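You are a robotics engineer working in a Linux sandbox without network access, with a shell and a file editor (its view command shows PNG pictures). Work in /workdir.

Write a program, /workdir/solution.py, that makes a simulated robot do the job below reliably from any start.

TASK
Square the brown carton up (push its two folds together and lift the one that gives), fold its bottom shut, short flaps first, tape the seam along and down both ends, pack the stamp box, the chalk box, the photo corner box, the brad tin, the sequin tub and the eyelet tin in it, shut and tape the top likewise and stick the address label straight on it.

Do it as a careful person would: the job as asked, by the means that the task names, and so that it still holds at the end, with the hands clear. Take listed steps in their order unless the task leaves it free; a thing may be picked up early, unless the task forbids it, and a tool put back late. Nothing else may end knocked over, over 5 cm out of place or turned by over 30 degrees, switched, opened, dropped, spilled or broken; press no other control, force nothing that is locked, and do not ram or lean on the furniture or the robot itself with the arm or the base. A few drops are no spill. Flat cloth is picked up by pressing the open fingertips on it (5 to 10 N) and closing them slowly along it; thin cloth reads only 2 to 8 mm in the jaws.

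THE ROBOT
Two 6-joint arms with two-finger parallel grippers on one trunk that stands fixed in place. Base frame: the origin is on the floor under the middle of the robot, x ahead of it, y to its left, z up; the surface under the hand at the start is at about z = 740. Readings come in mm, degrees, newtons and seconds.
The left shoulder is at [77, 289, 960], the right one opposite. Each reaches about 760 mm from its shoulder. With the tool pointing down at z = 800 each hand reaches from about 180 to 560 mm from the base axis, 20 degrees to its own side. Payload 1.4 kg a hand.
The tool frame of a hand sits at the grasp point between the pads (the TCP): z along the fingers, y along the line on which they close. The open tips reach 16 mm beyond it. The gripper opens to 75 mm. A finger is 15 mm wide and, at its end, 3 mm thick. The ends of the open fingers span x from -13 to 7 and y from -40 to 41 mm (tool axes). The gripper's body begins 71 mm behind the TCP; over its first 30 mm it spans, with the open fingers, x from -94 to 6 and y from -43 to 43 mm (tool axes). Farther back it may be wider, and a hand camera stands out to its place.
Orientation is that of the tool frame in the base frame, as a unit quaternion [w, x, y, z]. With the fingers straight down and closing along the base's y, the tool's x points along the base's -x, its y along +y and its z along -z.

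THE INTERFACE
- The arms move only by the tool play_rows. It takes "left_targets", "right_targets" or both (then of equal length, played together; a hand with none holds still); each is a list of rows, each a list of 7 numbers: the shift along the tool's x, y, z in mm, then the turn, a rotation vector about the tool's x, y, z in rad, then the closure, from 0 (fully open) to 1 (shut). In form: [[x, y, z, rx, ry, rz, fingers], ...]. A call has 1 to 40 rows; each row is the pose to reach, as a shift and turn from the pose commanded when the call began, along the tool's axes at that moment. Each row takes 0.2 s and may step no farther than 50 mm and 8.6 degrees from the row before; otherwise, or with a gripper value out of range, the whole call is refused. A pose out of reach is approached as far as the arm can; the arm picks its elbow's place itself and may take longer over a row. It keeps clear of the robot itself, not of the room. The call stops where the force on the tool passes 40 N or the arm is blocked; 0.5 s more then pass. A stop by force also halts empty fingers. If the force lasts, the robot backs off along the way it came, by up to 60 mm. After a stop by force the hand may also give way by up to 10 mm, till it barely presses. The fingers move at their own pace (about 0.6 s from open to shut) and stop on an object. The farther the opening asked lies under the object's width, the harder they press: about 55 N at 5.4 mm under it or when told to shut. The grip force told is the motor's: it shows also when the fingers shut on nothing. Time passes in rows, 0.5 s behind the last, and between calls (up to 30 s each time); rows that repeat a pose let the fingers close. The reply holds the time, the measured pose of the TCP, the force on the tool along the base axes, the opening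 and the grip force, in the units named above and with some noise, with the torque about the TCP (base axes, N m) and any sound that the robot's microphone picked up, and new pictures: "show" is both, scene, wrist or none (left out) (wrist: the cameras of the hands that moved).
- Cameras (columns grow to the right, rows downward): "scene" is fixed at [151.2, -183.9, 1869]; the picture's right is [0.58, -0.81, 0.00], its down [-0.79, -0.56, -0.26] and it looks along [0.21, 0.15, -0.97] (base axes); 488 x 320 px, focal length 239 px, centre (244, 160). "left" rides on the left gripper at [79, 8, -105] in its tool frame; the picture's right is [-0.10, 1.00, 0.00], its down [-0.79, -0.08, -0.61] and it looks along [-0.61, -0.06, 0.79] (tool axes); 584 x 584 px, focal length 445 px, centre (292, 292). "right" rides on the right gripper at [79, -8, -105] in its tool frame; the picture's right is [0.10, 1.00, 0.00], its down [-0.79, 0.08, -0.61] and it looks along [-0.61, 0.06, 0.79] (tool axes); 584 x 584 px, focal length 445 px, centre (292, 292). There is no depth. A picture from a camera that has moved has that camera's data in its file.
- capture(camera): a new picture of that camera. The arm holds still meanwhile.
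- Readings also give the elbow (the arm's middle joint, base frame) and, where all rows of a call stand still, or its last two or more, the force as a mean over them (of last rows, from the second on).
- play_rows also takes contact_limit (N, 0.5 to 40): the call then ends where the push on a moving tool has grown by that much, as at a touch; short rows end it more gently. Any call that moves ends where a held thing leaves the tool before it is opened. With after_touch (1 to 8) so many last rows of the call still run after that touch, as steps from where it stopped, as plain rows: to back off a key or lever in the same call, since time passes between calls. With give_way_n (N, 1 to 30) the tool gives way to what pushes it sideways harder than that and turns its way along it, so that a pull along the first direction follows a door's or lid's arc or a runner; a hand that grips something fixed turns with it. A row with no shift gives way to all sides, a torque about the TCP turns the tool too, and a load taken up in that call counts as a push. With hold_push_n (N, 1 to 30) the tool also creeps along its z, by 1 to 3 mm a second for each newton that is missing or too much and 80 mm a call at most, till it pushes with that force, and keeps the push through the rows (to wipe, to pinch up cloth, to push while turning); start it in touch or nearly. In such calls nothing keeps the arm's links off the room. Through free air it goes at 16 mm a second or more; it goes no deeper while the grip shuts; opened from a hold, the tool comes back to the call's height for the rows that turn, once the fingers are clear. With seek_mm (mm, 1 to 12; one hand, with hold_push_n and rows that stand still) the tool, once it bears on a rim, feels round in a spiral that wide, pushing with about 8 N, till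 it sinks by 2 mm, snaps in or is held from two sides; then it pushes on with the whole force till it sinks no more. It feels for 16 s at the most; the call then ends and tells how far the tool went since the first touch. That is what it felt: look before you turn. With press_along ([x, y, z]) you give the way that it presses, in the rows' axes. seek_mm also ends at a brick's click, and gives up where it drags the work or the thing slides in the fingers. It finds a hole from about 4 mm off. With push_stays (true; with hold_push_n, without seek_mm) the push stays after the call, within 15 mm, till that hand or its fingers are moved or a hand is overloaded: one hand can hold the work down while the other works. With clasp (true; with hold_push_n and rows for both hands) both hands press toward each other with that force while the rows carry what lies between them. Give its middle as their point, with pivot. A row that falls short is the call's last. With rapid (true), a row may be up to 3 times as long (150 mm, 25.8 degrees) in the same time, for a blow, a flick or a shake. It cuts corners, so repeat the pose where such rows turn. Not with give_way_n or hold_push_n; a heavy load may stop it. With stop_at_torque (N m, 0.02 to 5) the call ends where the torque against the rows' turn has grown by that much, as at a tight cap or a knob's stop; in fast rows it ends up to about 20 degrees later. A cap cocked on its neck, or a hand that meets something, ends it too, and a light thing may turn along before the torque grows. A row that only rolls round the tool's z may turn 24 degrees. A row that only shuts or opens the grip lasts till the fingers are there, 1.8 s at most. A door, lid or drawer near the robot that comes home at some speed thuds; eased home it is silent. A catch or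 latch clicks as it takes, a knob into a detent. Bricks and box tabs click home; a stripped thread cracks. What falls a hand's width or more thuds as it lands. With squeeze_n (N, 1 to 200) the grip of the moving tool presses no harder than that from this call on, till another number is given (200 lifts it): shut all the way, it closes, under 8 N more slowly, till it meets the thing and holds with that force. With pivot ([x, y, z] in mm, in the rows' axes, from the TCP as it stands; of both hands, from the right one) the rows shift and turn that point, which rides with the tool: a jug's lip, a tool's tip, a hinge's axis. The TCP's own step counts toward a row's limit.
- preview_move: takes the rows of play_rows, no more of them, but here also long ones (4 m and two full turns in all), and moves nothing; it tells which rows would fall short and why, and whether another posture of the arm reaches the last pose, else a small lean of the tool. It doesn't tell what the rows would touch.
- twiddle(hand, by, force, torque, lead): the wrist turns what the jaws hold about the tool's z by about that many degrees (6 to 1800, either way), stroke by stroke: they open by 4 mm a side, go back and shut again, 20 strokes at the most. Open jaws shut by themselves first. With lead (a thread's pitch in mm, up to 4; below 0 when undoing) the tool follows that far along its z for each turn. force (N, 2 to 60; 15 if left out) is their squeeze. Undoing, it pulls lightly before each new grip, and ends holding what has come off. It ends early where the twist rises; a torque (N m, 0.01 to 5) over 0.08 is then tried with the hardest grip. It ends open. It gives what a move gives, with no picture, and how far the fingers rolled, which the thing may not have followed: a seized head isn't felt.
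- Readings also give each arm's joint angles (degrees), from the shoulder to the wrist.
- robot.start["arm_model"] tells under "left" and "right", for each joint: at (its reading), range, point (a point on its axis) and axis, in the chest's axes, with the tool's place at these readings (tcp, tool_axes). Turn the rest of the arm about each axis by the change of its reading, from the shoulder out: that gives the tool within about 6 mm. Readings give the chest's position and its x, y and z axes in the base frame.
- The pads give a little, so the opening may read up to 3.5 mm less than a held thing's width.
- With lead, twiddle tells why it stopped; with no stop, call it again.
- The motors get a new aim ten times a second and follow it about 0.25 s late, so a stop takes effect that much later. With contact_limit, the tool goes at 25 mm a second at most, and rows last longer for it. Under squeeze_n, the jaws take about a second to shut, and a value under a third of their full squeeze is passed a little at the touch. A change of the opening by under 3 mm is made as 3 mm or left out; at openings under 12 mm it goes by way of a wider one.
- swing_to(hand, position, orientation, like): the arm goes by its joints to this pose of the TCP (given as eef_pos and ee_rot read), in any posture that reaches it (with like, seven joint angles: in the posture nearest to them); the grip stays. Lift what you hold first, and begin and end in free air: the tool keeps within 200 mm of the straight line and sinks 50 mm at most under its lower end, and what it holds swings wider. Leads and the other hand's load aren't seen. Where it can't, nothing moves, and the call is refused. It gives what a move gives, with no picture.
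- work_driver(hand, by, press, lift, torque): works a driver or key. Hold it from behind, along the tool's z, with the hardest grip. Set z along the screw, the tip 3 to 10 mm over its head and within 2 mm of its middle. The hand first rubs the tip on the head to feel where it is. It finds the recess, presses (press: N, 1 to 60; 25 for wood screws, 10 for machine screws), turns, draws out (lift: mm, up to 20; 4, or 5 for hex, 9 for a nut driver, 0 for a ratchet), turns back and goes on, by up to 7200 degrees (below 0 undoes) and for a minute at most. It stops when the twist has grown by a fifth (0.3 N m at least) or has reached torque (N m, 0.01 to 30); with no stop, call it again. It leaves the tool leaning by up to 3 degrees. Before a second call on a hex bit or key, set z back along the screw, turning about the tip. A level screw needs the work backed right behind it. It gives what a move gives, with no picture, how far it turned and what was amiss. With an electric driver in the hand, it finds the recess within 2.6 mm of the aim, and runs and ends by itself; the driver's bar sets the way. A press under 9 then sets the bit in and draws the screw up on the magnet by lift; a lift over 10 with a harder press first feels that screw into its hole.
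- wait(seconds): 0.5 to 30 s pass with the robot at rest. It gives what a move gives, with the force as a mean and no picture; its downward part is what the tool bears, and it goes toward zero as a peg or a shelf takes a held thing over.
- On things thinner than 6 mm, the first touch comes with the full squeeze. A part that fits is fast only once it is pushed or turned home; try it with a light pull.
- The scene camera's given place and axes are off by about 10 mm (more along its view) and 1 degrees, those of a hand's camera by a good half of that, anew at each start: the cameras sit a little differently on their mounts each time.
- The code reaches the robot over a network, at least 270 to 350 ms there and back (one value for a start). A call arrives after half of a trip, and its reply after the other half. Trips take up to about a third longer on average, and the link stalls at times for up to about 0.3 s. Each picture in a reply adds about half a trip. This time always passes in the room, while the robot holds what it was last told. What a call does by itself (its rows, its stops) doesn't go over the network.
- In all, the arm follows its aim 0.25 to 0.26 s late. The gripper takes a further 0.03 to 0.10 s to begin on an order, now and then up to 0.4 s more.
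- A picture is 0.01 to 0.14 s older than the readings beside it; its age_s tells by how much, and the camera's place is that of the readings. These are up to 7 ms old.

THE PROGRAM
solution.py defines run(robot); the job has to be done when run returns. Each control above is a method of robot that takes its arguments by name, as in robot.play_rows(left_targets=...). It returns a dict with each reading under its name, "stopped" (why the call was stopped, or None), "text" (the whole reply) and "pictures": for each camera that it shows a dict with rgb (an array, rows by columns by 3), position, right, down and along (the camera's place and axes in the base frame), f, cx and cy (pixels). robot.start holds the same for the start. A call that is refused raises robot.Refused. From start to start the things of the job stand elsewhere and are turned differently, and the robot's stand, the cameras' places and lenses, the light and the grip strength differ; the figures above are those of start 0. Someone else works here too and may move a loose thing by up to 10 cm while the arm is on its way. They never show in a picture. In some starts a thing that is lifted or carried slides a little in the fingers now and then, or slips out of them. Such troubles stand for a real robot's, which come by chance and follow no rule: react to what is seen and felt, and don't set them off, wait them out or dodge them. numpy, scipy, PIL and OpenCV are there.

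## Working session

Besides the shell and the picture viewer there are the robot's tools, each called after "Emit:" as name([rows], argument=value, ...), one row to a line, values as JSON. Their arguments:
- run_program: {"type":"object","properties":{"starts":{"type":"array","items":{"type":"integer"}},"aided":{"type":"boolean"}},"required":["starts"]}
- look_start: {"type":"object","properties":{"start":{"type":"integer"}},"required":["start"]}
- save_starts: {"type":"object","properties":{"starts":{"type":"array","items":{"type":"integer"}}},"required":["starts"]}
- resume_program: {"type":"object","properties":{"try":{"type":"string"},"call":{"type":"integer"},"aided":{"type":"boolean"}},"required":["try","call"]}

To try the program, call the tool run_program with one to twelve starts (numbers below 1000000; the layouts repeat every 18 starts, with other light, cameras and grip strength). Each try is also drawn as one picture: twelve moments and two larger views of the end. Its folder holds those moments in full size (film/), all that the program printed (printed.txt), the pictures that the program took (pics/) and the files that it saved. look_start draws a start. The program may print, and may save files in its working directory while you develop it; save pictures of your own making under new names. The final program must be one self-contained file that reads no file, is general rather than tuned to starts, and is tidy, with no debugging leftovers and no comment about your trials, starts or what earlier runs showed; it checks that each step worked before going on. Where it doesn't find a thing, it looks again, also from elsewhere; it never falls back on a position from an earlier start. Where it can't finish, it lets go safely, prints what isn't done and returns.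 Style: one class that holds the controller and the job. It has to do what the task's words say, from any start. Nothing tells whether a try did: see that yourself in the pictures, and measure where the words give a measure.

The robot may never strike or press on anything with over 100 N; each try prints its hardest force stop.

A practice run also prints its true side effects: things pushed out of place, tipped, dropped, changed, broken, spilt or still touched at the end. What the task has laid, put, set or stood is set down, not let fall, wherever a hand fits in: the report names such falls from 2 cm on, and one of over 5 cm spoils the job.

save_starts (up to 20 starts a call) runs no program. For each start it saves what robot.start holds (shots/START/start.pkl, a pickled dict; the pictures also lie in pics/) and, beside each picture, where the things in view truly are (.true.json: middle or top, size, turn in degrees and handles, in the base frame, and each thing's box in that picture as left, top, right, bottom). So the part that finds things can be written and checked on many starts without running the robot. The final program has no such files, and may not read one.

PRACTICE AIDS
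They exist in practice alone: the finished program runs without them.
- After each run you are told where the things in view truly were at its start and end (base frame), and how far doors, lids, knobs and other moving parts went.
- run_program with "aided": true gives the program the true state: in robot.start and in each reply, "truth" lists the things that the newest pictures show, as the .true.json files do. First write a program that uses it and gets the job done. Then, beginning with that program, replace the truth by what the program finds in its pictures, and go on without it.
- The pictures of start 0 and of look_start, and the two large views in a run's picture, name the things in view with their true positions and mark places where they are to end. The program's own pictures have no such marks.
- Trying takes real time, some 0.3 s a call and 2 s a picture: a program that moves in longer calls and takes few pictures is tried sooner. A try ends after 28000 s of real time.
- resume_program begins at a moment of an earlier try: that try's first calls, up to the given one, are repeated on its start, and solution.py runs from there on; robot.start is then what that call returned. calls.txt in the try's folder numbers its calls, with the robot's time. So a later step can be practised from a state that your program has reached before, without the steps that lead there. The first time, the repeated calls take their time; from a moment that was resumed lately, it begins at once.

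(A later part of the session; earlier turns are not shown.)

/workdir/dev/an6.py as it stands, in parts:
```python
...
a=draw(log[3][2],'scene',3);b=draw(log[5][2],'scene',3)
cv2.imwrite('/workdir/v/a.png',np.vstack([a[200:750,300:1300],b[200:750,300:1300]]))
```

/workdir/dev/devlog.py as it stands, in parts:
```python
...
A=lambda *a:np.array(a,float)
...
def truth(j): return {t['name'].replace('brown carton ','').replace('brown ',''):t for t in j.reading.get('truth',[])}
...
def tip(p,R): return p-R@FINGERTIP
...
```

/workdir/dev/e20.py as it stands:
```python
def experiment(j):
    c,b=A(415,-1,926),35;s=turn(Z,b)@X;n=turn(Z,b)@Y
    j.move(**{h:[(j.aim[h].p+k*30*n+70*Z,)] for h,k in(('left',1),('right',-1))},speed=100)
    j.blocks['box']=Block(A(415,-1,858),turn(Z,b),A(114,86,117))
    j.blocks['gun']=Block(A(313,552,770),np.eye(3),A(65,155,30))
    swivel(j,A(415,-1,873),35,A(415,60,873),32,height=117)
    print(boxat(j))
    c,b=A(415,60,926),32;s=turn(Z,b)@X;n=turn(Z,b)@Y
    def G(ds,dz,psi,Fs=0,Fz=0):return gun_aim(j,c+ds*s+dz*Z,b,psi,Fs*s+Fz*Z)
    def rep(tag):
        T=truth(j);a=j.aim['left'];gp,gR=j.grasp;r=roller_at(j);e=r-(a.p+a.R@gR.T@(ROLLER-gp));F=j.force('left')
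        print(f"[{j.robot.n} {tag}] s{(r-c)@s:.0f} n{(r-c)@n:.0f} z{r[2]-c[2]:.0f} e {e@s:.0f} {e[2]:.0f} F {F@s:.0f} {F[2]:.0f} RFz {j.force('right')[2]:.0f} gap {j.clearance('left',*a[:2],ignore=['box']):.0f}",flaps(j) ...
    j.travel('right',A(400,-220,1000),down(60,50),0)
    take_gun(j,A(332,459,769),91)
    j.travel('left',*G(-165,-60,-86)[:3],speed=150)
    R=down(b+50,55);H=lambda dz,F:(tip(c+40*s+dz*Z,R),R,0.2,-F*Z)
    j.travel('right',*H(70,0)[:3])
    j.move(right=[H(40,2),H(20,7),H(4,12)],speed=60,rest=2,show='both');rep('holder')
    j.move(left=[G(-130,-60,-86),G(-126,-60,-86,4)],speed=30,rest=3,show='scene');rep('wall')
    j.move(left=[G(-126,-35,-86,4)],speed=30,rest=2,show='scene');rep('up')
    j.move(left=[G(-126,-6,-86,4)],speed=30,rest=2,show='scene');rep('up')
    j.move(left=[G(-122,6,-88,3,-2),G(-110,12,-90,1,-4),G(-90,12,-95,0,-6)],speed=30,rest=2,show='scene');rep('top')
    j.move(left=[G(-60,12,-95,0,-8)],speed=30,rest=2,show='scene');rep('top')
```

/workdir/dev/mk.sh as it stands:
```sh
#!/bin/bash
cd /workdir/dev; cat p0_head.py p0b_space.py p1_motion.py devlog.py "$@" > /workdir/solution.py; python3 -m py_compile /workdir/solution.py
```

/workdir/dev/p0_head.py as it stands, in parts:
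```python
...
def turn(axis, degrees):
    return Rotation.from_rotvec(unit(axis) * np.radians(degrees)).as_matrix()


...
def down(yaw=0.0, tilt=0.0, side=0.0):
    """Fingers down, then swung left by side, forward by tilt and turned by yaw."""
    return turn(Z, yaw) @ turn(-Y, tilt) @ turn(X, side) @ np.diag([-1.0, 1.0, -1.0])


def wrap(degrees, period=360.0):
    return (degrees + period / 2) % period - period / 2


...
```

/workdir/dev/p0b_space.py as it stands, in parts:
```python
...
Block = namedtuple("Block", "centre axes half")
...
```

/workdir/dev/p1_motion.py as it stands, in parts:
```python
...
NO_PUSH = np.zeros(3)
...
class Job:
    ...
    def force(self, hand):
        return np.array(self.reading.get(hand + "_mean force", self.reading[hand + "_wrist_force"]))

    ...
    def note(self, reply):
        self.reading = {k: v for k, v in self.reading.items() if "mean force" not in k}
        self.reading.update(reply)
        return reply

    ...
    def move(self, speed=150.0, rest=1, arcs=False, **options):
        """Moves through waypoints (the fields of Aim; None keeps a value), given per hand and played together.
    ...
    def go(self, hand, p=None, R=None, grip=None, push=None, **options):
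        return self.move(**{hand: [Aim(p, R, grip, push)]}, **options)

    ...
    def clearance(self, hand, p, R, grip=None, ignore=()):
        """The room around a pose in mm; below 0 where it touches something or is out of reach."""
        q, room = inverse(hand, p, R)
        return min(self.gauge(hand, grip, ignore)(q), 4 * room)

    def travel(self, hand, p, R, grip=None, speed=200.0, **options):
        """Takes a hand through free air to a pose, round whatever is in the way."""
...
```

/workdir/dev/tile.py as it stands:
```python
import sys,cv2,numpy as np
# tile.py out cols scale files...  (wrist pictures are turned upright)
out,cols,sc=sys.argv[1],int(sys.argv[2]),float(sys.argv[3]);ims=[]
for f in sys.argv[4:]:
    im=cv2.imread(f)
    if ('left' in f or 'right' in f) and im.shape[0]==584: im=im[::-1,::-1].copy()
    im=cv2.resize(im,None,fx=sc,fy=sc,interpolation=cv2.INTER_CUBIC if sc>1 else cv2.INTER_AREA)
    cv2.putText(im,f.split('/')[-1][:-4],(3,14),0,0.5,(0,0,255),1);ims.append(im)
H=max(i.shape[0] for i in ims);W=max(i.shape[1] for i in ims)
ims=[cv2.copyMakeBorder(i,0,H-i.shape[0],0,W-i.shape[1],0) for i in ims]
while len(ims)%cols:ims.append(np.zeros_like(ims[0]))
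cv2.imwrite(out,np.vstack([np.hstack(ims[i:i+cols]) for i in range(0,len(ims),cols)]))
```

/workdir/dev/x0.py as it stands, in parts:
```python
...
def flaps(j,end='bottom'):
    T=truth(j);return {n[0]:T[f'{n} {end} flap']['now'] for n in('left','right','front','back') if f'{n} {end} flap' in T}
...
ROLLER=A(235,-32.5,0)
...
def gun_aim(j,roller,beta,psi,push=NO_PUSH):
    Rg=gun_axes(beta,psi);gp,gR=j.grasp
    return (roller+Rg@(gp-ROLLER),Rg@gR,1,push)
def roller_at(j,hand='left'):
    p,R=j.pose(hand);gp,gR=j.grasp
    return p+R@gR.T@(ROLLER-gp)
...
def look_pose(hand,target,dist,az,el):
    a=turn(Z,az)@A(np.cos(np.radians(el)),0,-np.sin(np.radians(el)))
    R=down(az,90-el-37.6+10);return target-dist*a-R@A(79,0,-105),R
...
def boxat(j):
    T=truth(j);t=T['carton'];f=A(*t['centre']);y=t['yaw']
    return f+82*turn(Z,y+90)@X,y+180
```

Emit:
resume_program(try="049_start10", call=77, aided=true)

```text
start 10: the program ran to its end; ended at 310 s after 8 calls; force stops 0; side effects: none; picture: runs/055_start10/film.png
truly, at the start (base frame, mm): brown carton middle [425.0, 120.0, 743.0], turned -90.0 degrees; stamp box middle [292.0, -210.0, 756.0], turned -115.0 degrees; brown carton inside top [380.0, 120.0, 825.0], turned -90.0 degrees; chalk box middle [455.0, -221.0, 752.0], turned 52.0 degrees; photo corner box middle [447.0, -447.0, 757.0], turned -46.0 degrees; brad tin middle [598.0, -246.0, 752.0], turned -57.0 degrees; sequin tub middle [318.0, -399.0, 759.0], turned -71.0 degrees; eyelet tin middle [584.0, 459.0, 755.0], turned -74.0 degrees; address label middle [545.0, -358.0, 815.0], turned -90.0 degrees; brown carton left bottom flap middle [338.0, 150.0, 750.0], turned to 0.0 degrees (shut 90.0, open 0.0); brown carton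 front bottom flap middle [334.0, 120.0, 743.0], turned to 0.0 degrees (shut 90.0, open 0.0); brown carton left wall middle [425.0, 150.0, 750.0], turned to 2.0 degrees (shut 90.0, open 0.0); brown carton back bottom flap middle [334.0, -40.0, 753.0], turned to 0.0 degrees (shut 90.0, open 0.0); brown carton back wall middle [425.0, -40.0, 753.0], turned to 178.0 degrees (shut 90.0, open 0.0); brown carton left top flap middle [512.0, 150.0, 750.0], turned to 0.0 degrees (shut 90.0, open 0.0); brown carton front top flap middle [516.0, 120.0, 743.0], turned to 0.0 degrees (shut 90.0, open 0.0)
truly, at the end (base frame, mm): brown carton middle [372.0, 130.0, 873.0], turned -149.0 degrees; stamp box middle [292.0, -210.0, 756.0], turned -115.0 degrees; brown carton inside top [415.0, 60.0, 918.0], turned -149.0 degrees; chalk box middle [455.0, -221.0, 752.0], turned 52.0 degrees; photo corner box middle [447.0, -447.0, 757.0], turned -46.0 degrees; brad tin middle [598.0, -246.0, 752.0], turned -57.0 degrees; eyelet tin middle [592.0, 478.0, 755.0], turned -83.0 degrees; address label middle [545.0, -358.0, 815.0], turned -90.0 degrees; brown carton right wall middle [320.0, 2.0, 873.0], turned to 90.1 degrees (shut 90.0, open 0.0); brown carton left wall middle [511.0, 118.0, 873.0], turned to 90.1 degrees (shut 90.0, open 0.0); brown carton right bottom flap middle [354.0, 23.0, 921.0], turned to 87.5 degrees (shut 90.0, open 0.0); brown carton left bottom flap middle [476.0, 97.0, 920.0], turned to 88.9 degrees (shut 90.0, open 0.0); brown carton left top flap middle [510.0, 118.0, 786.0], turned to 1.0 degrees (shut 90.0, open 0.0); brown carton right top flap middle [320.0, 2.0, 786.0], turned to 0.0 degrees (shut 90.0, open 0.0); brown carton front bottom flap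 middle [389.0, 102.0, 948.0], turned to 52.9 degrees (shut 90.0, open 0.0); brown carton back bottom flap middle [441.0, 18.0, 948.0], turned to 53.0 degrees (shut 90.0, open 0.0)
truly, parts that move: brown carton left bottom flap turns from 90 (shut) to 0 (open) degrees: 0 at the start, 0 to 89.3 on the way, 88.9 at the end; brown carton front bottom flap turns from 90 (shut) to 0 (open) degrees: 0 at the start, 0 to 53.2 on the way, 52.9 at the end; brown carton left wall turns from 90 (shut) to 0 (open) degrees: 2 at the start, 2 to 91.6 on the way, 90.1 at the end; brown carton back bottom flap turns from 90 (shut) to 0 (open) degrees: 0 at the start, 0 to 53.2 on the way, 53 at the end; brown carton back wall turns from 90 (shut) to 0 (open) degrees: 178 at the start, 88.4 to 178 on the way, 89.9 at the end; brown carton left top flap turns from 90 (shut) to 0 (open) degrees: 0 at the start, 0 to 1 on the way, 1 at the end; brown carton front top flap turns from 90 (shut) to 0 (open) degrees: 0 at the start, -0.1 to 0 on the way, -0.1 at the end; brown carton right bottom flap turns from 90 (shut) to 0 (open) degrees: 88.6 at the start, 87.5 to 88.6 on the way, 87.5 at the end
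state 0.0 /workdir/runs/050_start10/states.pkl
[6 swivelled] t=306 | l p[516. 131. 893.] e[ 2.  -3.2 -1. ] er1.1 F[-13.  -0.  -2.] w0 | r p[311.   2. 901.] e[3.3 3.7 1.7] er1.5 F[ -7. -11.  -2.] w0
      bB:53 bW:89 fB:53 fT:-0 lT:1 lW:91 rB:88 rT:0 carton[376.0, 132.0, 890.0] y-150.0 t90
Traceback (most recent call last):
  File "solution.py", line 466, in run
  File "solution.py", line 613, in experiment
  File "solution.py", line 595, in swivel
  File "solution.py", line 535, in way
  File "solution.py", line 378, in move
  File "solution.py", line 290, in play
<run_path>.Trouble: the left hand cannot reach [533. 147. 884.]
```

```bash
cd /workdir; tail -3 runs/055_start10/calls.txt; python3 - <<'E'
import re
s=open('dev/e20.py').read()
a=s.index("    j.move(**{h:[(j.aim[h].p+k*30");b=s.index("    c,b=A(415,60,926)")
s=s[:a]+"    j.blocks['box']=Block(A(415,60,858),turn(Z,31),A(114,86,117))\n    j.go('right',j.aim['right'].p-18*s);j.go('left',j.aim['left'].p+8*s+10*n)\n"+s[b:].replace("A(415,60,926),32","A(415,60,926),31")
open('dev/e20.py','w').write(s)
E
dev/mk.sh x0.py e20.py
```

```text
83 306.1 s play_rows
84 307.9 s play_rows
85 309.8 s play_rows
```

Emit:
resume_program(try="055_start10", call=85, aided=true)

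```text
start 10: the program ran to its end; ended at 360 s after 16 calls; force stops 0; side effects: swap carton back bottom is still touched; swap carton front bottom is still touched; swap gun is still touched; picture: runs/056_start10/film.png
truly, at the start (base frame, mm): brown carton middle [425.0, 120.0, 743.0], turned -90.0 degrees; stamp box middle [292.0, -210.0, 756.0], turned -115.0 degrees; brown carton inside top [380.0, 120.0, 825.0], turned -90.0 degrees; chalk box middle [455.0, -221.0, 752.0], turned 52.0 degrees; photo corner box middle [447.0, -447.0, 757.0], turned -46.0 degrees; brad tin middle [598.0, -246.0, 752.0], turned -57.0 degrees; sequin tub middle [318.0, -399.0, 759.0], turned -71.0 degrees; eyelet tin middle [584.0, 459.0, 755.0], turned -74.0 degrees; address label middle [545.0, -358.0, 815.0], turned -90.0 degrees; brown carton left bottom flap middle [338.0, 150.0, 750.0], turned to 0.0 degrees (shut 90.0, open 0.0); brown carton front bottom flap middle [334.0, 120.0, 743.0], turned to 0.0 degrees (shut 90.0, open 0.0); brown carton left wall middle [425.0, 150.0, 750.0], turned to 2.0 degrees (shut 90.0, open 0.0); brown carton back bottom flap middle [334.0, -40.0, 753.0], turned to 0.0 degrees (shut 90.0, open 0.0); brown carton back wall middle [425.0, -40.0, 753.0], turned to 178.0 degrees (shut 90.0, open 0.0); brown carton left top flap middle [512.0, 150.0, 750.0], turned to 0.0 degrees (shut 90.0, open 0.0); brown carton front top flap middle [516.0, 120.0, 743.0], turned to 0.0 degrees (shut 90.0, open 0.0)
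truly, at the end (base frame, mm): brown carton middle [362.0, 149.0, 872.0], turned -148.0 degrees; stamp box middle [292.0, -210.0, 756.0], turned -115.0 degrees; brown carton inside top [405.0, 79.0, 917.0], turned -148.0 degrees; sequin tub middle [318.0, -399.0, 759.0], turned -71.0 degrees; eyelet tin middle [592.0, 478.0, 755.0], turned -83.0 degrees; brown carton back bottom flap middle [428.0, 40.0, 941.0], turned to 64.8 degrees (shut 90.0, open 0.0); brown carton front bottom flap middle [382.0, 116.0, 936.0], turned to 71.5 degrees (shut 90.0, open 0.0); red tape gun middle [284.0, 13.0, 1014.0], turned 170.0 degrees; brown carton back wall middle [447.0, 9.0, 873.0], turned to 90.6 degrees (shut 90.0, open 0.0); brown carton left wall middle [500.0, 138.0, 872.0], turned to 89.4 degrees (shut 90.0, open 0.0); brown carton left top flap middle [499.0, 137.0, 785.0], turned to 1.0 degrees (shut 90.0, open 0.0); brown carton front top flap middle [365.0, 143.0, 781.0], turned to 8.5 degrees (shut 90.0, open 0.0); brown carton right top flap middle [310.0, 19.0, 785.0], turned to 0.0 degrees (shut 90.0, open 0.0); carton leaflet middle [744.0, 40.0, 873.0], turned -90.0 degrees
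truly, parts that move: brown carton left bottom flap turns from 90 (shut) to 0 (open) degrees: 0 at the start, 0 to 0 on the way, 0 at the end; brown carton front bottom flap turns from 90 (shut) to 0 (open) degrees: 0 at the start, 0 to 71.6 on the way, 71.5 at the end; brown carton left wall turns from 90 (shut) to 0 (open) degrees: 2 at the start, 2 to 91.6 on the way, 89.4 at the end; brown carton back bottom flap turns from 90 (shut) to 0 (open) degrees: 0 at the start, 0 to 64.8 on the way, 64.8 at the end; brown carton back wall turns from 90 (shut) to 0 (open) degrees: 178 at the start, 88.4 to 178 on the way, 90.6 at the end; brown carton left top flap turns from 90 (shut) to 0 (open) degrees: 0 at the start, 0 to 1 on the way, 1 at the end; brown carton front top flap turns from 90 (shut) to 0 (open) degrees: 0 at the start, -0.1 to 8.5 on the way, 8.5 at the end; brown carton right bottom flap turns from 90 (shut) to 0 (open) degrees: 88.6 at the start, 87.4 to 88.6 on the way, 87.4 at the end
state 0.0 /workdir/runs/055_start10/states.pkl
[11 holder] s-166 n0 z-60 e -1 -0 F -2 -1 RFz 23 gap 40 {'f': 71.6, 'b': 64.6} ([361.0, 147.0, 872.0], -148.0, 90) []
[12 wall] s-121 n0 z-61 e 5 -1 F -5 -3 RFz 22 gap 51 {'f': 71.6, 'b': 64.8} ([361.0, 148.0, 872.0], -148.0, 90) []
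[13 up] s-120 n-0 z-34 e 6 1 F -2 -11 RFz 22 gap 50 {'f': 71.6, 'b': 64.8} ([361.0, 148.0, 872.0], -148.0, 90) []
[14 up] s-120 n-1 z-6 e 6 -0 F -3 -11 RFz 22 gap 48 {'f': 71.6, 'b': 64.8} ([361.0, 148.0, 872.0], -148.0, 90) []
[15 top] s-120 n38 z-39 e -30 -51 F -6 -9 RFz 21 gap 38 {'f': 71.6, 'b': 64.8} ([362.0, 148.0, 872.0], -148.0, 90) []
[16 top] s-119 n52 z-50 e -59 -62 F -8 -10 RFz 22 gap 9 {'f': 71.5, 'b': 64.8} ([362.0, 149.0, 872.0], -148.0, 90) []
```

```bash
cd /workdir; ls runs/056_start10/film runs/056_start10/pics | tr '\n' ' '; cat > dev/film.py <<'E'
import cv2,numpy as np,sys,glob
# film.py run x0 x1 y0 y1 idx...
run=sys.argv[1];x0,x1,y0,y1=map(float,sys.argv[2:6]);F=sorted(glob.glob(f'/workdir/runs/{run}*/film/*.png'));L=[]
for i in sys.argv[6:]:
    im=cv2.imread(F[int(i)]);h,w=im.shape[:2]
    c=im[int(h*y0):int(h*y1),int(w*x0):int(w*x1)];c=cv2.resize(c,None,fx=480/c.shape[1],fy=480/c.shape[1],interpolation=cv2.INTER_CUBIC)
    cv2.putText(c,F[int(i)].split('/')[-1][:-4],(3,14),0,0.5,(0,0,255),1);L.append(c)
while len(L)%3:L.append(L[0]*0)
cv2.imwrite('/workdir/v/a.png',np.vstack([np.hstack(L[i:i+3]) for i in range(0,len(L),3)]))
E
python3 dev/film.py 056 .3 .75 .15 .75 6 7 8 9 10 11
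```

```text
runs/056_start10/film: 00_285s.png 01_301s.png 02_318s.png 03_337s.png 04_344s.png 05_348s.png 06_348s.png 07_350s.png 08_353s.png 09_357s.png 10_359s.png 11_360s.png  runs/056_start10/pics: 141_right.json 141_right.png 141_scene.json 141_scene.png 142_scene.json 142_scene.png 143_scene.json 143_scene.png 144_scene.json 144_scene.png 145_scene.json 145_scene.png 146_scene.json 146_scene.png 
```

View /workdir/v/a.png

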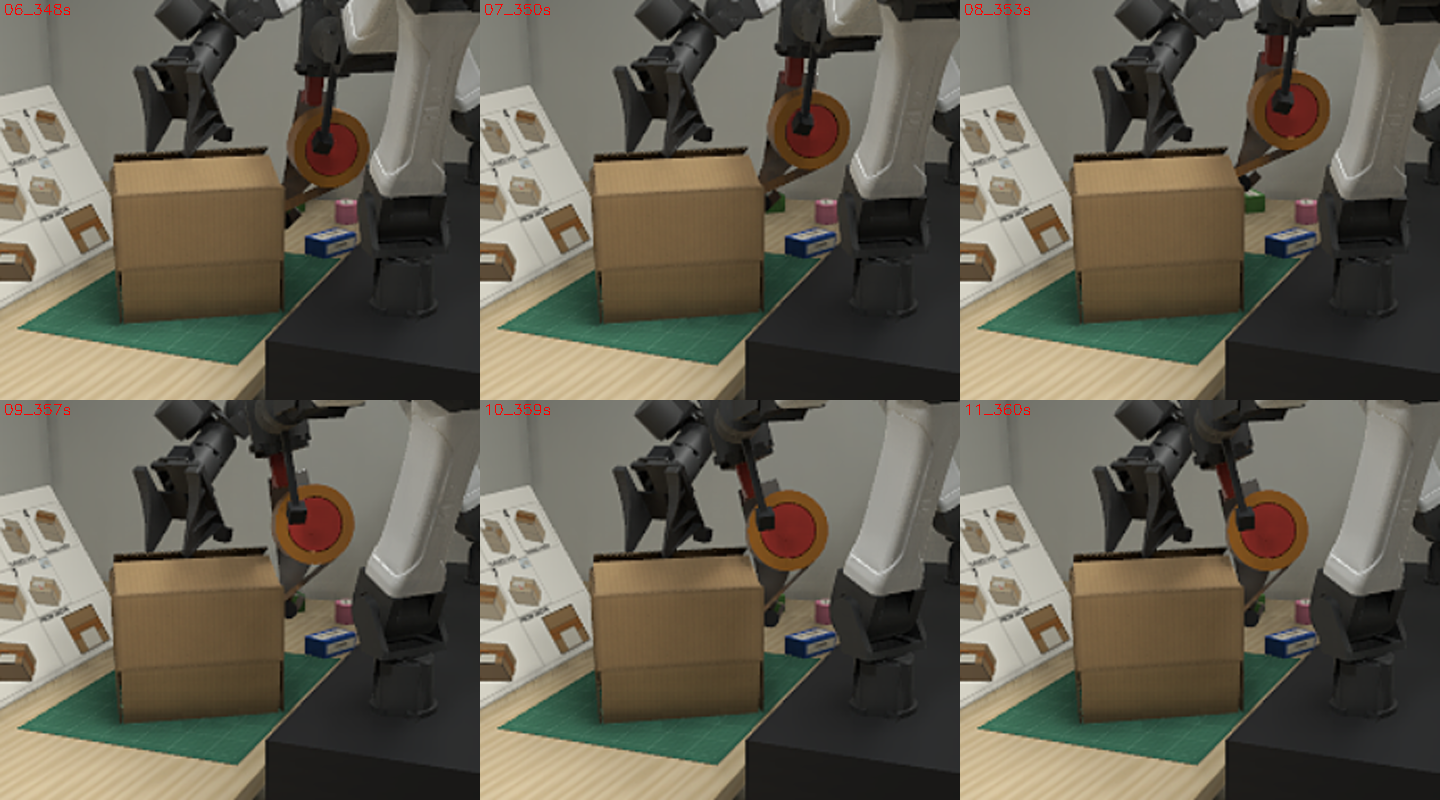

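```bash
cd /workdir; python3 dev/tile.py v/a.png 2 1.7 runs/056_start10/pics/14[24]_scene.png; cat runs/056_start10/pics/144_scene.json
```

```text
{"position": [-127.6, 1216.3, 1214.0], "right": [-0.9111, -0.4122, 0.0], "down": [-0.1183, 0.2615, -0.9579], "along": [0.3949, -0.8728, -0.287], "f": 439.6, "cx": 244.0, "cy": 160.0, "age_s": 0.105}
```

View /workdir/v/a.png

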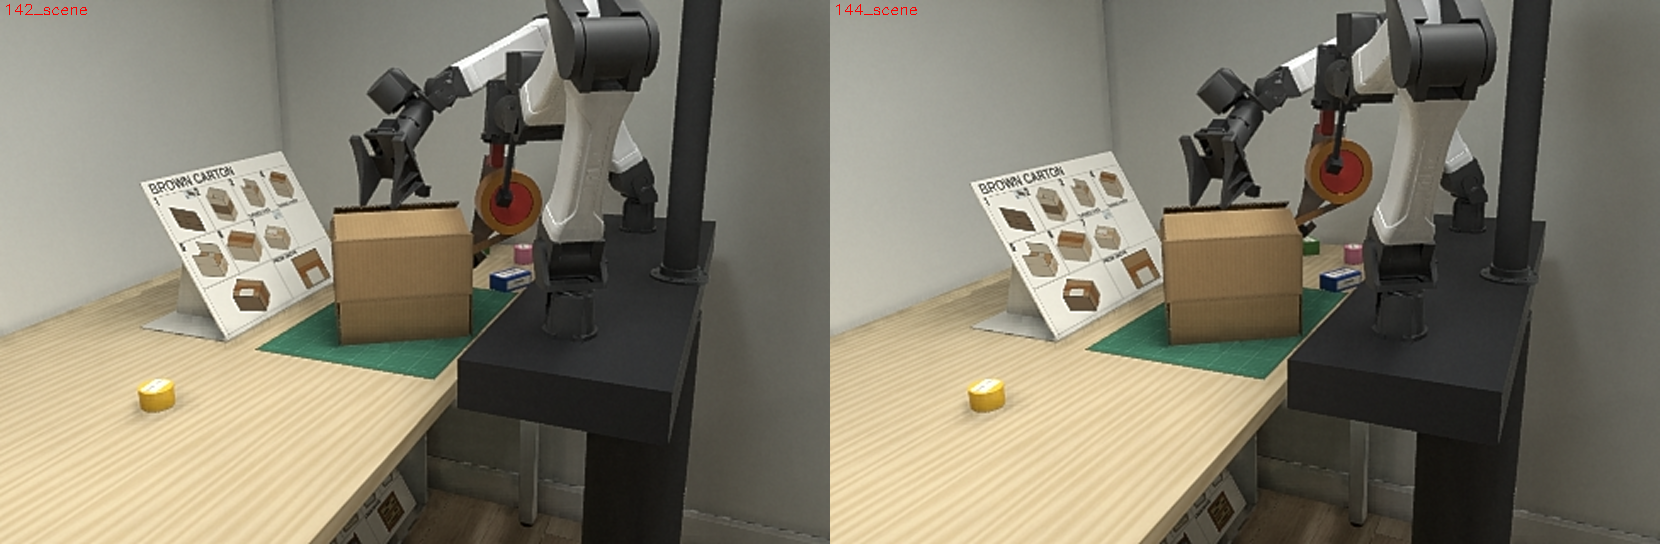

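```bash
cd /workdir; sed -n 85,101p runs/056_start10/calls.txt | tr '\n' ';'; cat >> dev/x0.py <<'E'
def taping(j,c,b):
    s=turn(Z,b)@X;n=turn(Z,b)@Y
    def G(ds,dz,psi,Fs=0,Fz=0):return gun_aim(j,c+ds*s+dz*Z,b,psi,Fs*s+Fz*Z)
    def rep(tag):
        T=truth(j);a=j.aim['left'];gp,gR=j.grasp;r=roller_at(j);e=r-(a.p+a.R@gR.T@(ROLLER-gp));F=j.force('left')
        print(f"[{j.robot.n} {tag}] s{(r-c)@s:.0f} n{(r-c)@n:.0f} z{r[2]-c[2]:.0f} e {e@s:.0f} {e[2]:.0f} F {F@s:.0f} {F[2]:.0f} RFz {j.force('right')[2]:.0f} gap {j.clearance('left',*a[:2],ignore=['box']):.0f}",*flaps(j).values(),*((T['carton']['centre'],T['carton']['yaw'],T['carton']['tilt']) if 'carton' in T else ''),[k for k in T if 'tape' in k and 'gun' not in k])
    return s,n,G,rep
E
cat > dev/e20.py <<'E'
def experiment(j):
    j.note(j.robot.capture(camera='scene'));c,b=boxat(j);c[2]=926;b=wrap(b);print(c,b)
    s,n,G,rep=taping(j,c,b)
    R=down(b+35,45);H=lambda dz,F,g=0:(tip(c+50*s+dz*Z,R),R,g,-F*Z)
    j.travel('right',*H(70,0)[:3])
    j.move(right=[H(40,2),H(20,7),H(10,9),H(4,11,0.3)],speed=60,rest=4,show='scene');rep('holder')
    j.move(left=[G(-130,-60,-86),G(-126,-60,-86,5)],speed=30,rest=5,show='scene');rep('wall')
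    j.move(left=[G(-126,-35,-86,5)],speed=30,rest=2,show='scene');rep('up')
    j.move(left=[G(-126,-16,-86,5)],speed=30,rest=2,show='scene');rep('up')
    j.move(left=[G(-126,-16,-86,0),G(-170,10,-86)],speed=30,rest=2,show='scene');rep('away')
E
dev/mk.sh x0.py e20.py
```

```text
85 309.8 s play_rows;86 311.1 s play_rows;87 312.4 s play_rows;88 317.9 s play_rows;89 321.4 s play_rows;90 323.5 s play_rows;91 325.8 s play_rows;92 327.9 s play_rows;93 337.2 s play_rows;94 338.4 s play_rows;95 341.4 s play_rows;96 344.1 s play_rows;97 347.6 s play_rows;98 350.0 s play_rows;99 352.5 s play_rows;100 356.8 s play_rows;101 359.2 s play_rows;
```

Emit:
resume_program(try="056_start10", call=94, aided=true)

```text
start 10: the program ran to its end; ended at 357 s after 7 calls; force stops 0; side effects: swap carton back bottom is still touched; swap carton front bottom is still touched; swap gun is still touched; picture: runs/057_start10/film.png
truly, at the start (base frame, mm): brown carton middle [425.0, 120.0, 743.0], turned -90.0 degrees; stamp box middle [292.0, -210.0, 756.0], turned -115.0 degrees; brown carton inside top [380.0, 120.0, 825.0], turned -90.0 degrees; chalk box middle [455.0, -221.0, 752.0], turned 52.0 degrees; photo corner box middle [447.0, -447.0, 757.0], turned -46.0 degrees; brad tin middle [598.0, -246.0, 752.0], turned -57.0 degrees; sequin tub middle [318.0, -399.0, 759.0], turned -71.0 degrees; eyelet tin middle [584.0, 459.0, 755.0], turned -74.0 degrees; address label middle [545.0, -358.0, 815.0], turned -90.0 degrees; brown carton left bottom flap middle [338.0, 150.0, 750.0], turned to 0.0 degrees (shut 90.0, open 0.0); brown carton front bottom flap middle [334.0, 120.0, 743.0], turned to 0.0 degrees (shut 90.0, open 0.0); brown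 carton left wall middle [425.0, 150.0, 750.0], turned to 2.0 degrees (shut 90.0, open 0.0); brown carton back bottom flap middle [334.0, -40.0, 753.0], turned to 0.0 degrees (shut 90.0, open 0.0); brown carton back wall middle [425.0, -40.0, 753.0], turned to 178.0 degrees (shut 90.0, open 0.0); brown carton left top flap middle [512.0, 150.0, 750.0], turned to 0.0 degrees (shut 90.0, open 0.0); brown carton front top flap middle [516.0, 120.0, 743.0], turned to 0.0 degrees (shut 90.0, open 0.0)
truly, at the end (base frame, mm): brown carton middle [370.0, 134.0, 873.0], turned -146.0 degrees; stamp box middle [292.0, -210.0, 756.0], turned -115.0 degrees; brown carton inside top [415.0, 66.0, 918.0], turned -146.0 degrees; photo corner box middle [447.0, -447.0, 757.0], turned -46.0 degrees; brad tin middle [598.0, -246.0, 752.0], turned -57.0 degrees; sequin tub middle [318.0, -399.0, 759.0], turned -71.0 degrees; eyelet tin middle [592.0, 478.0, 755.0], turned -83.0 degrees; brown carton left bottom flap middle [471.0, 105.0, 920.0], turned to 90.0 degrees (shut 90.0, open 0.0); brown carton back bottom flap middle [432.0, 28.0, 923.0], turned to 90.3 degrees (shut 90.0, open 0.0); brown carton front bottom flap middle [393.0, 100.0, 923.0], turned to 90.3 degrees (shut 90.0, open 0.0); red tape gun middle [222.0, -50.0, 1058.0], turned 28.0 degrees; brown carton left wall middle [506.0, 126.0, 873.0], turned to 87.6 degrees (shut 90.0, open 0.0); brown carton back wall middle [455.0, -6.0, 873.0], turned to 92.4 degrees (shut 90.0, open 0.0); brown carton right wall middle [319.0, 2.0, 873.0], turned to 87.6 degrees (shut 90.0, open 0.0); brown carton left top flap middle [505.0, 125.0, 785.0], turned to 1.0 degrees (shut 90.0, open 0.0); brown carton front top flap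 middle [371.0, 133.0, 782.0], turned to 1.6 degrees (shut 90.0, open 0.0)
truly, parts that move: brown carton left bottom flap turns from 90 (shut) to 0 (open) degrees: 0 at the start, 0 to 90 on the way, 90 at the end; brown carton front bottom flap turns from 90 (shut) to 0 (open) degrees: 0 at the start, 0 to 90.3 on the way, 90.3 at the end; brown carton left wall turns from 90 (shut) to 0 (open) degrees: 2 at the start, 2 to 90.1 on the way, 87.6 at the end; brown carton back bottom flap turns from 90 (shut) to 0 (open) degrees: 0 at the start, 0 to 90.3 on the way, 90.3 at the end; brown carton back wall turns from 90 (shut) to 0 (open) degrees: 178 at the start, 89.9 to 178 on the way, 92.4 at the end; brown carton left top flap turns from 90 (shut) to 0 (open) degrees: 0 at the start, 0 to 1 on the way, 1 at the end; brown carton front top flap turns from 90 (shut) to 0 (open) degrees: 0 at the start, -0.1 to 1.6 on the way, 1.6 at the end; brown carton right wall turns from 90 (shut) to 0 (open) degrees: 90.1 at the start, 87.6 to 90.1 on the way, 87.6 at the end
state 0.0 /workdir/runs/056_start10/states.pkl
[412.5  62.5 926. ] 32.0
[3 holder] s-165 n-0 z-61 e -1 -1 F -1 -1 RFz 18 gap 40 90.0 90.1 90.3 90.3 [368.0, 132.0, 873.0] -146.0 90 []
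[4 wall] s-120 n-1 z-59 e 6 1 F -6 -3 RFz 16 gap 29 90.0 90.1 90.3 90.3 [370.0, 134.0, 873.0] -146.0 90 []
[5 up] s-119 n1 z-37 e 7 -2 F -4 -11 RFz 14 gap 23 90.0 90.1 90.3 90.3 [370.0, 134.0, 873.0] -146.0 90 []
[6 up] s-119 n1 z-17 e 7 -1 F -4 -11 RFz 14 gap 23 90.0 90.1 90.3 90.3 [370.0, 134.0, 873.0] -146.0 90 []
  TEXT 7 left hand out of reach, approached as far as the arm can: row 10 (row 10: the arm would meet the other arm; short by 8.0 mm and 1.0 degrees)
[7 away] s-159 n-1 z5 e -1 -1 F 2 -11 RFz 14 gap 29 90.0 90.1 90.3 90.3 [370.0, 134.0, 873.0] -146.0 90 []
```

```bash
cd /workdir; python3 dev/film.py 057 .3 .75 .15 .75 7 9 11
```

```text
(no output)
```

View /workdir/v/a.png

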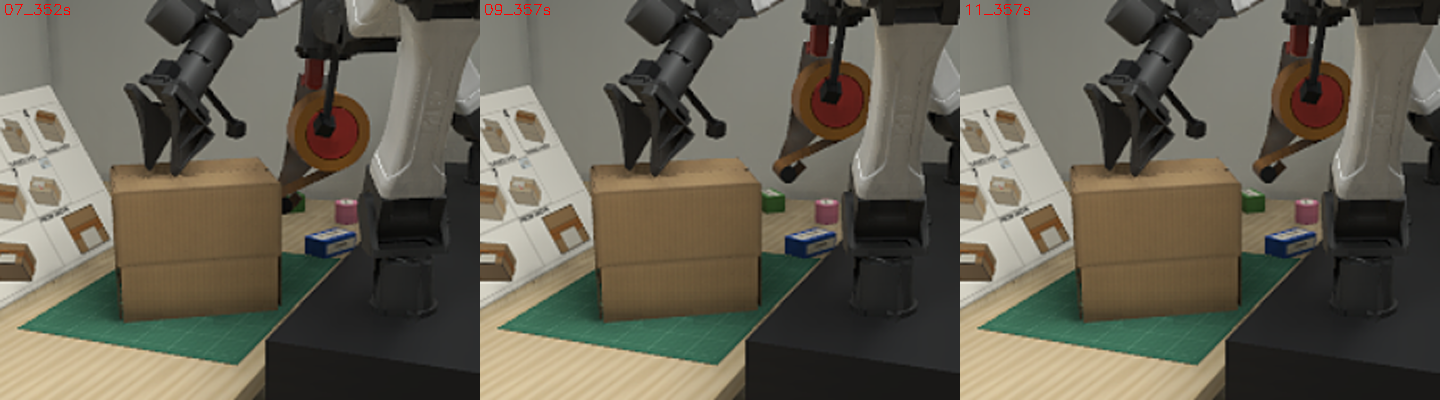

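```bash
cd /workdir; cat > dev/e20.py <<'E'
def experiment(j):
    c,b=A(415,66,926),34
    s,n,G,rep=taping(j,c,b)
    j.move(left=[G(-150,25,-90),G(-105,25,-95),G(-105,14,-95)],speed=60,rest=2)
    j.move(left=[G(-105,12,-95,0,-6)],speed=30,rest=5,show='scene');rep('top')
    j.move(left=[G(-65,12,-95,0,-6)],speed=30,rest=2,show='scene');rep('top')
    j.move(right=[(None,None,None,NO_PUSH),(j.aim['right'].p+50*Z,)],speed=60)
    j.travel('right',A(420,-200,1020),down(50,50),0,show='scene');rep('holder off')
    j.move(left=[G(0,12,-110,0,-8)],speed=30,rest=2,show='scene');rep('top')
    j.move(left=[G(60,12,-125,0,-8)],speed=30,rest=2,show='scene');rep('top')
    j.travel('right',*look_pose('right',c-114*s-20*Z,300,75,25),0,show='both')
    j.move(left=[G(60,12,-125,0,0),G(60,60,-125)],speed=30,rest=2,show='scene');rep('lift')
    j.note(j.robot.capture(camera='right'))
E
dev/mk.sh x0.py e20.py
```

```text
(no output)
```

Emit:
resume_program(try="057_start10", call=101, aided=true)

```text
start 10: the program ran to its end; ended at 390 s after 11 calls; force stops 0; side effects: swap gun is still touched; picture: runs/058_start10/film.png
truly, at the start (base frame, mm): brown carton middle [425.0, 120.0, 743.0], turned -90.0 degrees; stamp box middle [292.0, -210.0, 756.0], turned -115.0 degrees; brown carton inside top [380.0, 120.0, 825.0], turned -90.0 degrees; chalk box middle [455.0, -221.0, 752.0], turned 52.0 degrees; photo corner box middle [447.0, -447.0, 757.0], turned -46.0 degrees; brad tin middle [598.0, -246.0, 752.0], turned -57.0 degrees; sequin tub middle [318.0, -399.0, 759.0], turned -71.0 degrees; eyelet tin middle [584.0, 459.0, 755.0], turned -74.0 degrees; address label middle [545.0, -358.0, 815.0], turned -90.0 degrees; brown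 carton left bottom flap middle [338.0, 150.0, 750.0], turned to 0.0 degrees (shut 90.0, open 0.0); brown carton front bottom flap middle [334.0, 120.0, 743.0], turned to 0.0 degrees (shut 90.0, open 0.0); brown carton left wall middle [425.0, 150.0, 750.0], turned to 2.0 degrees (shut 90.0, open 0.0); brown carton back bottom flap middle [334.0, -40.0, 753.0], turned to 0.0 degrees (shut 90.0, open 0.0); brown carton back wall middle [425.0, -40.0, 753.0], turned to 178.0 degrees (shut 90.0, open 0.0); brown carton left top flap middle [512.0, 150.0, 750.0], turned to 0.0 degrees (shut 90.0, open 0.0); brown carton front top flap middle [516.0, 120.0, 743.0], turned to 0.0 degrees (shut 90.0, open 0.0)
truly, at the end (base frame, mm): brown carton middle [523.0, 193.0, 873.0], turned -161.0 degrees; stamp box middle [292.0, -210.0, 756.0], turned -115.0 degrees; chalk box middle [455.0, -221.0, 752.0], turned 52.0 degrees; photo corner box middle [447.0, -447.0, 757.0], turned -46.0 degrees; sequin tub middle [318.0, -399.0, 759.0], turned -71.0 degrees; eyelet tin middle [592.0, 478.0, 755.0], turned -83.0 degrees; address label middle [545.0, -358.0, 815.0], turned -90.0 degrees; red tape gun middle [471.0, 106.0, 1130.0], turned -150.0 degrees; brown carton front bottom flap middle [534.0, 162.0, 948.0], turned to 53.3 degrees (shut 90.0, open 0.0); brown carton back bottom flap middle [560.0, 65.0, 950.0], turned to 49.9 degrees (shut 90.0, open 0.0); brown carton right bottom flap middle [480.0, 89.0, 921.0], turned to 88.8 degrees (shut 90.0, open 0.0); brown carton right wall middle [441.0, 78.0, 873.0], turned to 87.6 degrees (shut 90.0, open 0.0); brown carton back wall middle [570.0, 36.0, 873.0], turned to 92.4 degrees (shut 90.0, open 0.0); brown carton right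 top flap middle [441.0, 78.0, 786.0], turned to 0.0 degrees (shut 90.0, open 0.0); brown carton back top flap middle [570.0, 36.0, 782.0], turned to 0.1 degrees (shut 90.0, open 0.0); brown carton front top flap middle [523.0, 192.0, 782.0], turned to 0.8 degrees (shut 90.0, open 0.0)
truly, parts that move: brown carton left bottom flap turns from 90 (shut) to 0 (open) degrees: 0 at the start, 0 to 0 on the way, 0 at the end; brown carton front bottom flap turns from 90 (shut) to 0 (open) degrees: 0 at the start, 0 to 90.3 on the way, 53.3 at the end; brown carton left wall turns from 90 (shut) to 0 (open) degrees: 2 at the start, 2 to 89.8 on the way, 88.3 at the end; brown carton back bottom flap turns from 90 (shut) to 0 (open) degrees: 0 at the start, 0 to 90.3 on the way, 49.9 at the end; brown carton back wall turns from 90 (shut) to 0 (open) degrees: 178 at the start, 90.2 to 178 on the way, 92.4 at the end; brown carton left top flap turns from 90 (shut) to 0 (open) degrees: 0 at the start, 0 to 1 on the way, 1 at the end; brown carton front top flap turns from 90 (shut) to 0 (open) degrees: 0 at the start, 0 to 1.6 on the way, 0.8 at the end; brown carton right bottom flap turns from 90 (shut) to 0 (open) degrees: 87.4 at the start, 87.4 to 90.1 on the way, 88.8 at the end
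state 0.0 /workdir/runs/057_start10/states.pkl
  TEXT 1 left hand out of reach, approached as far as the arm can: row 1 (row 1: the arm would meet the other arm; short by 27.0 mm and 2.0 degrees)
  TEXT 2 left hand out of reach, approached as far as the arm can: row 1 (row 1: the arm would meet the other arm; short by 24.0 mm and 2.0 degrees)
[2 top] s-164 n3 z6 e 0 -1 F 2 -10 RFz 14 gap 30 90.1 90.3 90.3 [370.0, 134.0, 873.0] -146.0 90 []
  TEXT 3 left hand out of reach, approached as far as the arm can: row 1 (row 1: the arm would meet the other arm; short by 23.0 mm and 2.0 degrees)
[3 top] s-164 n2 z6 e 0 -1 F 2 -9 RFz 15 gap 30 90.1 90.3 90.3 [370.0, 134.0, 873.0] -146.0 90 []
[5 holder off] s-164 n2 z8 e -0 0 F 2 -8 RFz 3 gap 79 88.0 53.3 53.1 [383.0, 114.0, 873.0] -147.0 90 []
[7 top] s-43 n34 z-26 e -43 -38 F -7 -7 RFz 2 gap 138 88.7 54.6 52.8 [461.0, 163.0, 873.0] -156.0 90 []
[8 top] s26 n21 z-19 e -34 -31 F -9 -5 RFz 2 gap 131 88.8 54.1 52.7 [538.0, 199.0, 874.0] -166.0 90 []
[10 lift] s36 n2 z64 e -24 4 F -0 -10 RFz 2 gap 131 88.8 53.3 49.9 [523.0, 193.0, 873.0] -161.0 90 []
```

```bash
cd /workdir; python3 dev/tile.py v/a.png 2 1 runs/058_start10/pics/*_right.png
```

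```text
(no output)
```

View /workdir/v/a.png

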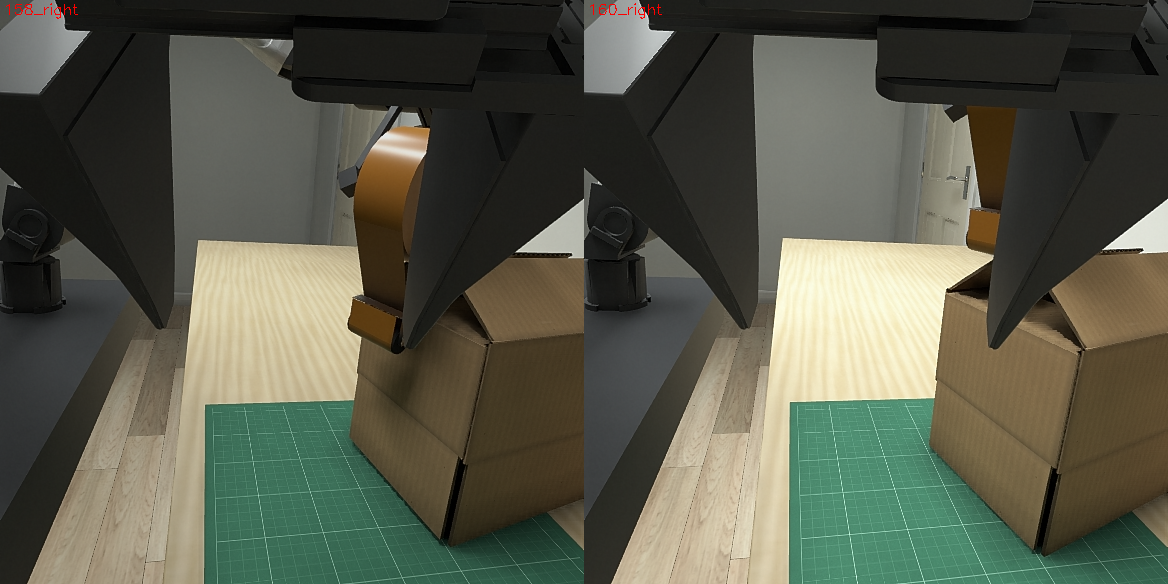

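```bash
cd /workdir; cat > dev/e20.py <<'E'
def experiment(j):
    c,b=A(412.5,62.5,926),32
    s,n,G,rep=taping(j,c,b)
    j.travel('right',*look_pose('right',c,330,65,35),0)
    for psi,s0 in((-135,-20),(-100,-40),(-65,0)):
      try:
        j.travel('left',*G(s0,85,psi)[:3])
        j.move(left=[G(s0,60,psi),G(s0,40,psi,0,-4),G(s0,12,psi,0,-12)],speed=40,rest=8,show='scene');rep(f'press{psi}')
        j.move(left=[G(s0+50,12,psi,0,-12)],speed=30,rest=2,show='scene');rep('roll')
        j.move(left=[G(s0+50,40,psi,0,-4),G(s0+50,75,psi)],speed=40,rest=2,show='scene');rep('lift')
        j.note(j.robot.capture(camera='right'))
      except Trouble as e:print(e)
E
dev/mk.sh x0.py e20.py
```

```text
(no output)
```

Emit:
resume_program(try="056_start10", call=94, aided=true)

```text
start 10: the program ran to its end; ended at 387 s after 16 calls; force stops 0; side effects: swap gun is still touched; picture: runs/059_start10/film.png
truly, at the start (base frame, mm): brown carton middle [425.0, 120.0, 743.0], turned -90.0 degrees; stamp box middle [292.0, -210.0, 756.0], turned -115.0 degrees; brown carton inside top [380.0, 120.0, 825.0], turned -90.0 degrees; chalk box middle [455.0, -221.0, 752.0], turned 52.0 degrees; photo corner box middle [447.0, -447.0, 757.0], turned -46.0 degrees; brad tin middle [598.0, -246.0, 752.0], turned -57.0 degrees; sequin tub middle [318.0, -399.0, 759.0], turned -71.0 degrees; eyelet tin middle [584.0, 459.0, 755.0], turned -74.0 degrees; address label middle [545.0, -358.0, 815.0], turned -90.0 degrees; brown carton left bottom flap middle [338.0, 150.0, 750.0], turned to 0.0 degrees (shut 90.0, open 0.0); brown carton front bottom flap middle [334.0, 120.0, 743.0], turned to 0.0 degrees (shut 90.0, open 0.0); brown carton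 left wall middle [425.0, 150.0, 750.0], turned to 2.0 degrees (shut 90.0, open 0.0); brown carton back bottom flap middle [334.0, -40.0, 753.0], turned to 0.0 degrees (shut 90.0, open 0.0); brown carton back wall middle [425.0, -40.0, 753.0], turned to 178.0 degrees (shut 90.0, open 0.0); brown carton left top flap middle [512.0, 150.0, 750.0], turned to 0.0 degrees (shut 90.0, open 0.0); brown carton front top flap middle [516.0, 120.0, 743.0], turned to 0.0 degrees (shut 90.0, open 0.0)
truly, at the end (base frame, mm): brown carton middle [369.0, 131.0, 873.0], turned -147.0 degrees; stamp box middle [292.0, -210.0, 756.0], turned -115.0 degrees; photo corner box middle [447.0, -447.0, 757.0], turned -46.0 degrees; sequin tub middle [318.0, -399.0, 759.0], turned -71.0 degrees; eyelet tin middle [592.0, 478.0, 755.0], turned -83.0 degrees; red tape gun middle [358.0, 35.0, 1101.0], turned 37.0 degrees; brown carton right bottom flap middle [354.0, 22.0, 921.0], turned to 87.7 degrees (shut 90.0, open 0.0); brown carton back bottom flap middle [440.0, 18.0, 951.0], turned to 47.2 degrees (shut 90.0, open 0.0); brown carton right wall middle [319.0, 0.0, 873.0], turned to 89.1 degrees (shut 90.0, open 0.0); brown carton front bottom flap middle [387.0, 104.0, 948.0], turned to 53.4 degrees (shut 90.0, open 0.0); brown carton back wall middle [457.0, -7.0, 873.0], turned to 90.9 degrees (shut 90.0, open 0.0); brown carton left bottom flap middle [472.0, 102.0, 920.0], turned to 89.3 degrees (shut 90.0, open 0.0); brown carton right top flap middle [319.0, 0.0, 786.0], turned to 0.0 degrees (shut 90.0, open 0.0); brown carton back top flap middle [457.0, -6.0, 782.0], turned to 0.8 degrees (shut 90.0, open 0.0); brown carton left wall middle [506.0, 124.0, 873.0], turned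 to 89.1 degrees (shut 90.0, open 0.0); brown carton front top flap middle [369.0, 130.0, 782.0], turned to 1.4 degrees (shut 90.0, open 0.0)
truly, parts that move: brown carton left bottom flap turns from 90 (shut) to 0 (open) degrees: 0 at the start, 0 to 90.3 on the way, 89.3 at the end; brown carton front bottom flap turns from 90 (shut) to 0 (open) degrees: 0 at the start, 0 to 90.3 on the way, 53.4 at the end; brown carton left wall turns from 90 (shut) to 0 (open) degrees: 2 at the start, 2 to 89.8 on the way, 89.1 at the end; brown carton back bottom flap turns from 90 (shut) to 0 (open) degrees: 0 at the start, 0 to 85.2 on the way, 47.2 at the end; brown carton back wall turns from 90 (shut) to 0 (open) degrees: 178 at the start, 90.2 to 178 on the way, 90.9 at the end; brown carton left top flap turns from 90 (shut) to 0 (open) degrees: 0 at the start, 0 to 1 on the way, 1 at the end; brown carton front top flap turns from 90 (shut) to 0 (open) degrees: 0 at the start, 0 to 2 on the way, 1.4 at the end; brown carton right bottom flap turns from 90 (shut) to 0 (open) degrees: 87.4 at the start, 87.4 to 90.4 on the way, 87.7 at the end
state 0.0 /workdir/runs/057_start10/states.pkl
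[3 press-135] s-23 n6 z10 e -3 -2 F 1 12 RFz -6 gap 89 90.1 90.1 90.3 84.1 [373.0, 125.0, 873.0] -147.0 90 []
[4 roll] s9 n9 z8 e -21 -4 F -10 3 RFz -5 gap 123 90.1 90.1 90.3 84.7 [371.0, 128.0, 873.0] -147.0 90 []
[5 lift] s28 n3 z74 e -2 -1 F -0 -9 RFz -5 gap 99 87.8 53.3 53.2 [371.0, 129.0, 873.0] -147.0 90 []
[8 press-100] s-32 n1 z15 e 8 3 F 1 12 RFz -3 gap 18 90.0 90.0 90.3 85.2 [375.0, 122.0, 873.0] -147.0 90 []
[9 roll] s-5 n-0 z14 e -15 2 F -6 7 RFz -3 gap 56 90.0 90.0 90.3 85.2 [375.0, 122.0, 873.0] -147.0 90 []
[10 lift] s10 n-4 z78 e -0 3 F -5 -10 RFz -3 gap 28 89.3 87.9 53.4 53.2 [371.0, 129.0, 873.0] -147.0 90 []
[13 press-65] s10 n8 z10 e 10 -2 F 3 12 RFz -3 gap -12 90.3 90.4 90.3 51.3 [370.0, 130.0, 873.0] -147.0 90 []
[14 roll] s40 n-5 z7 e -10 -5 F -4 6 RFz -4 gap -1 90.3 90.4 90.3 47.5 [370.0, 129.0, 873.0] -147.0 90 []
[15 lift] s48 n-4 z77 e -2 2 F -0 -10 RFz -3 gap 23 89.3 87.7 53.4 47.2 [369.0, 131.0, 873.0] -147.0 90 []
```

```bash
cd /workdir; python3 dev/tile.py v/a.png 3 1 runs/059_start10/pics/*_right.png
```

```text
(no output)
```

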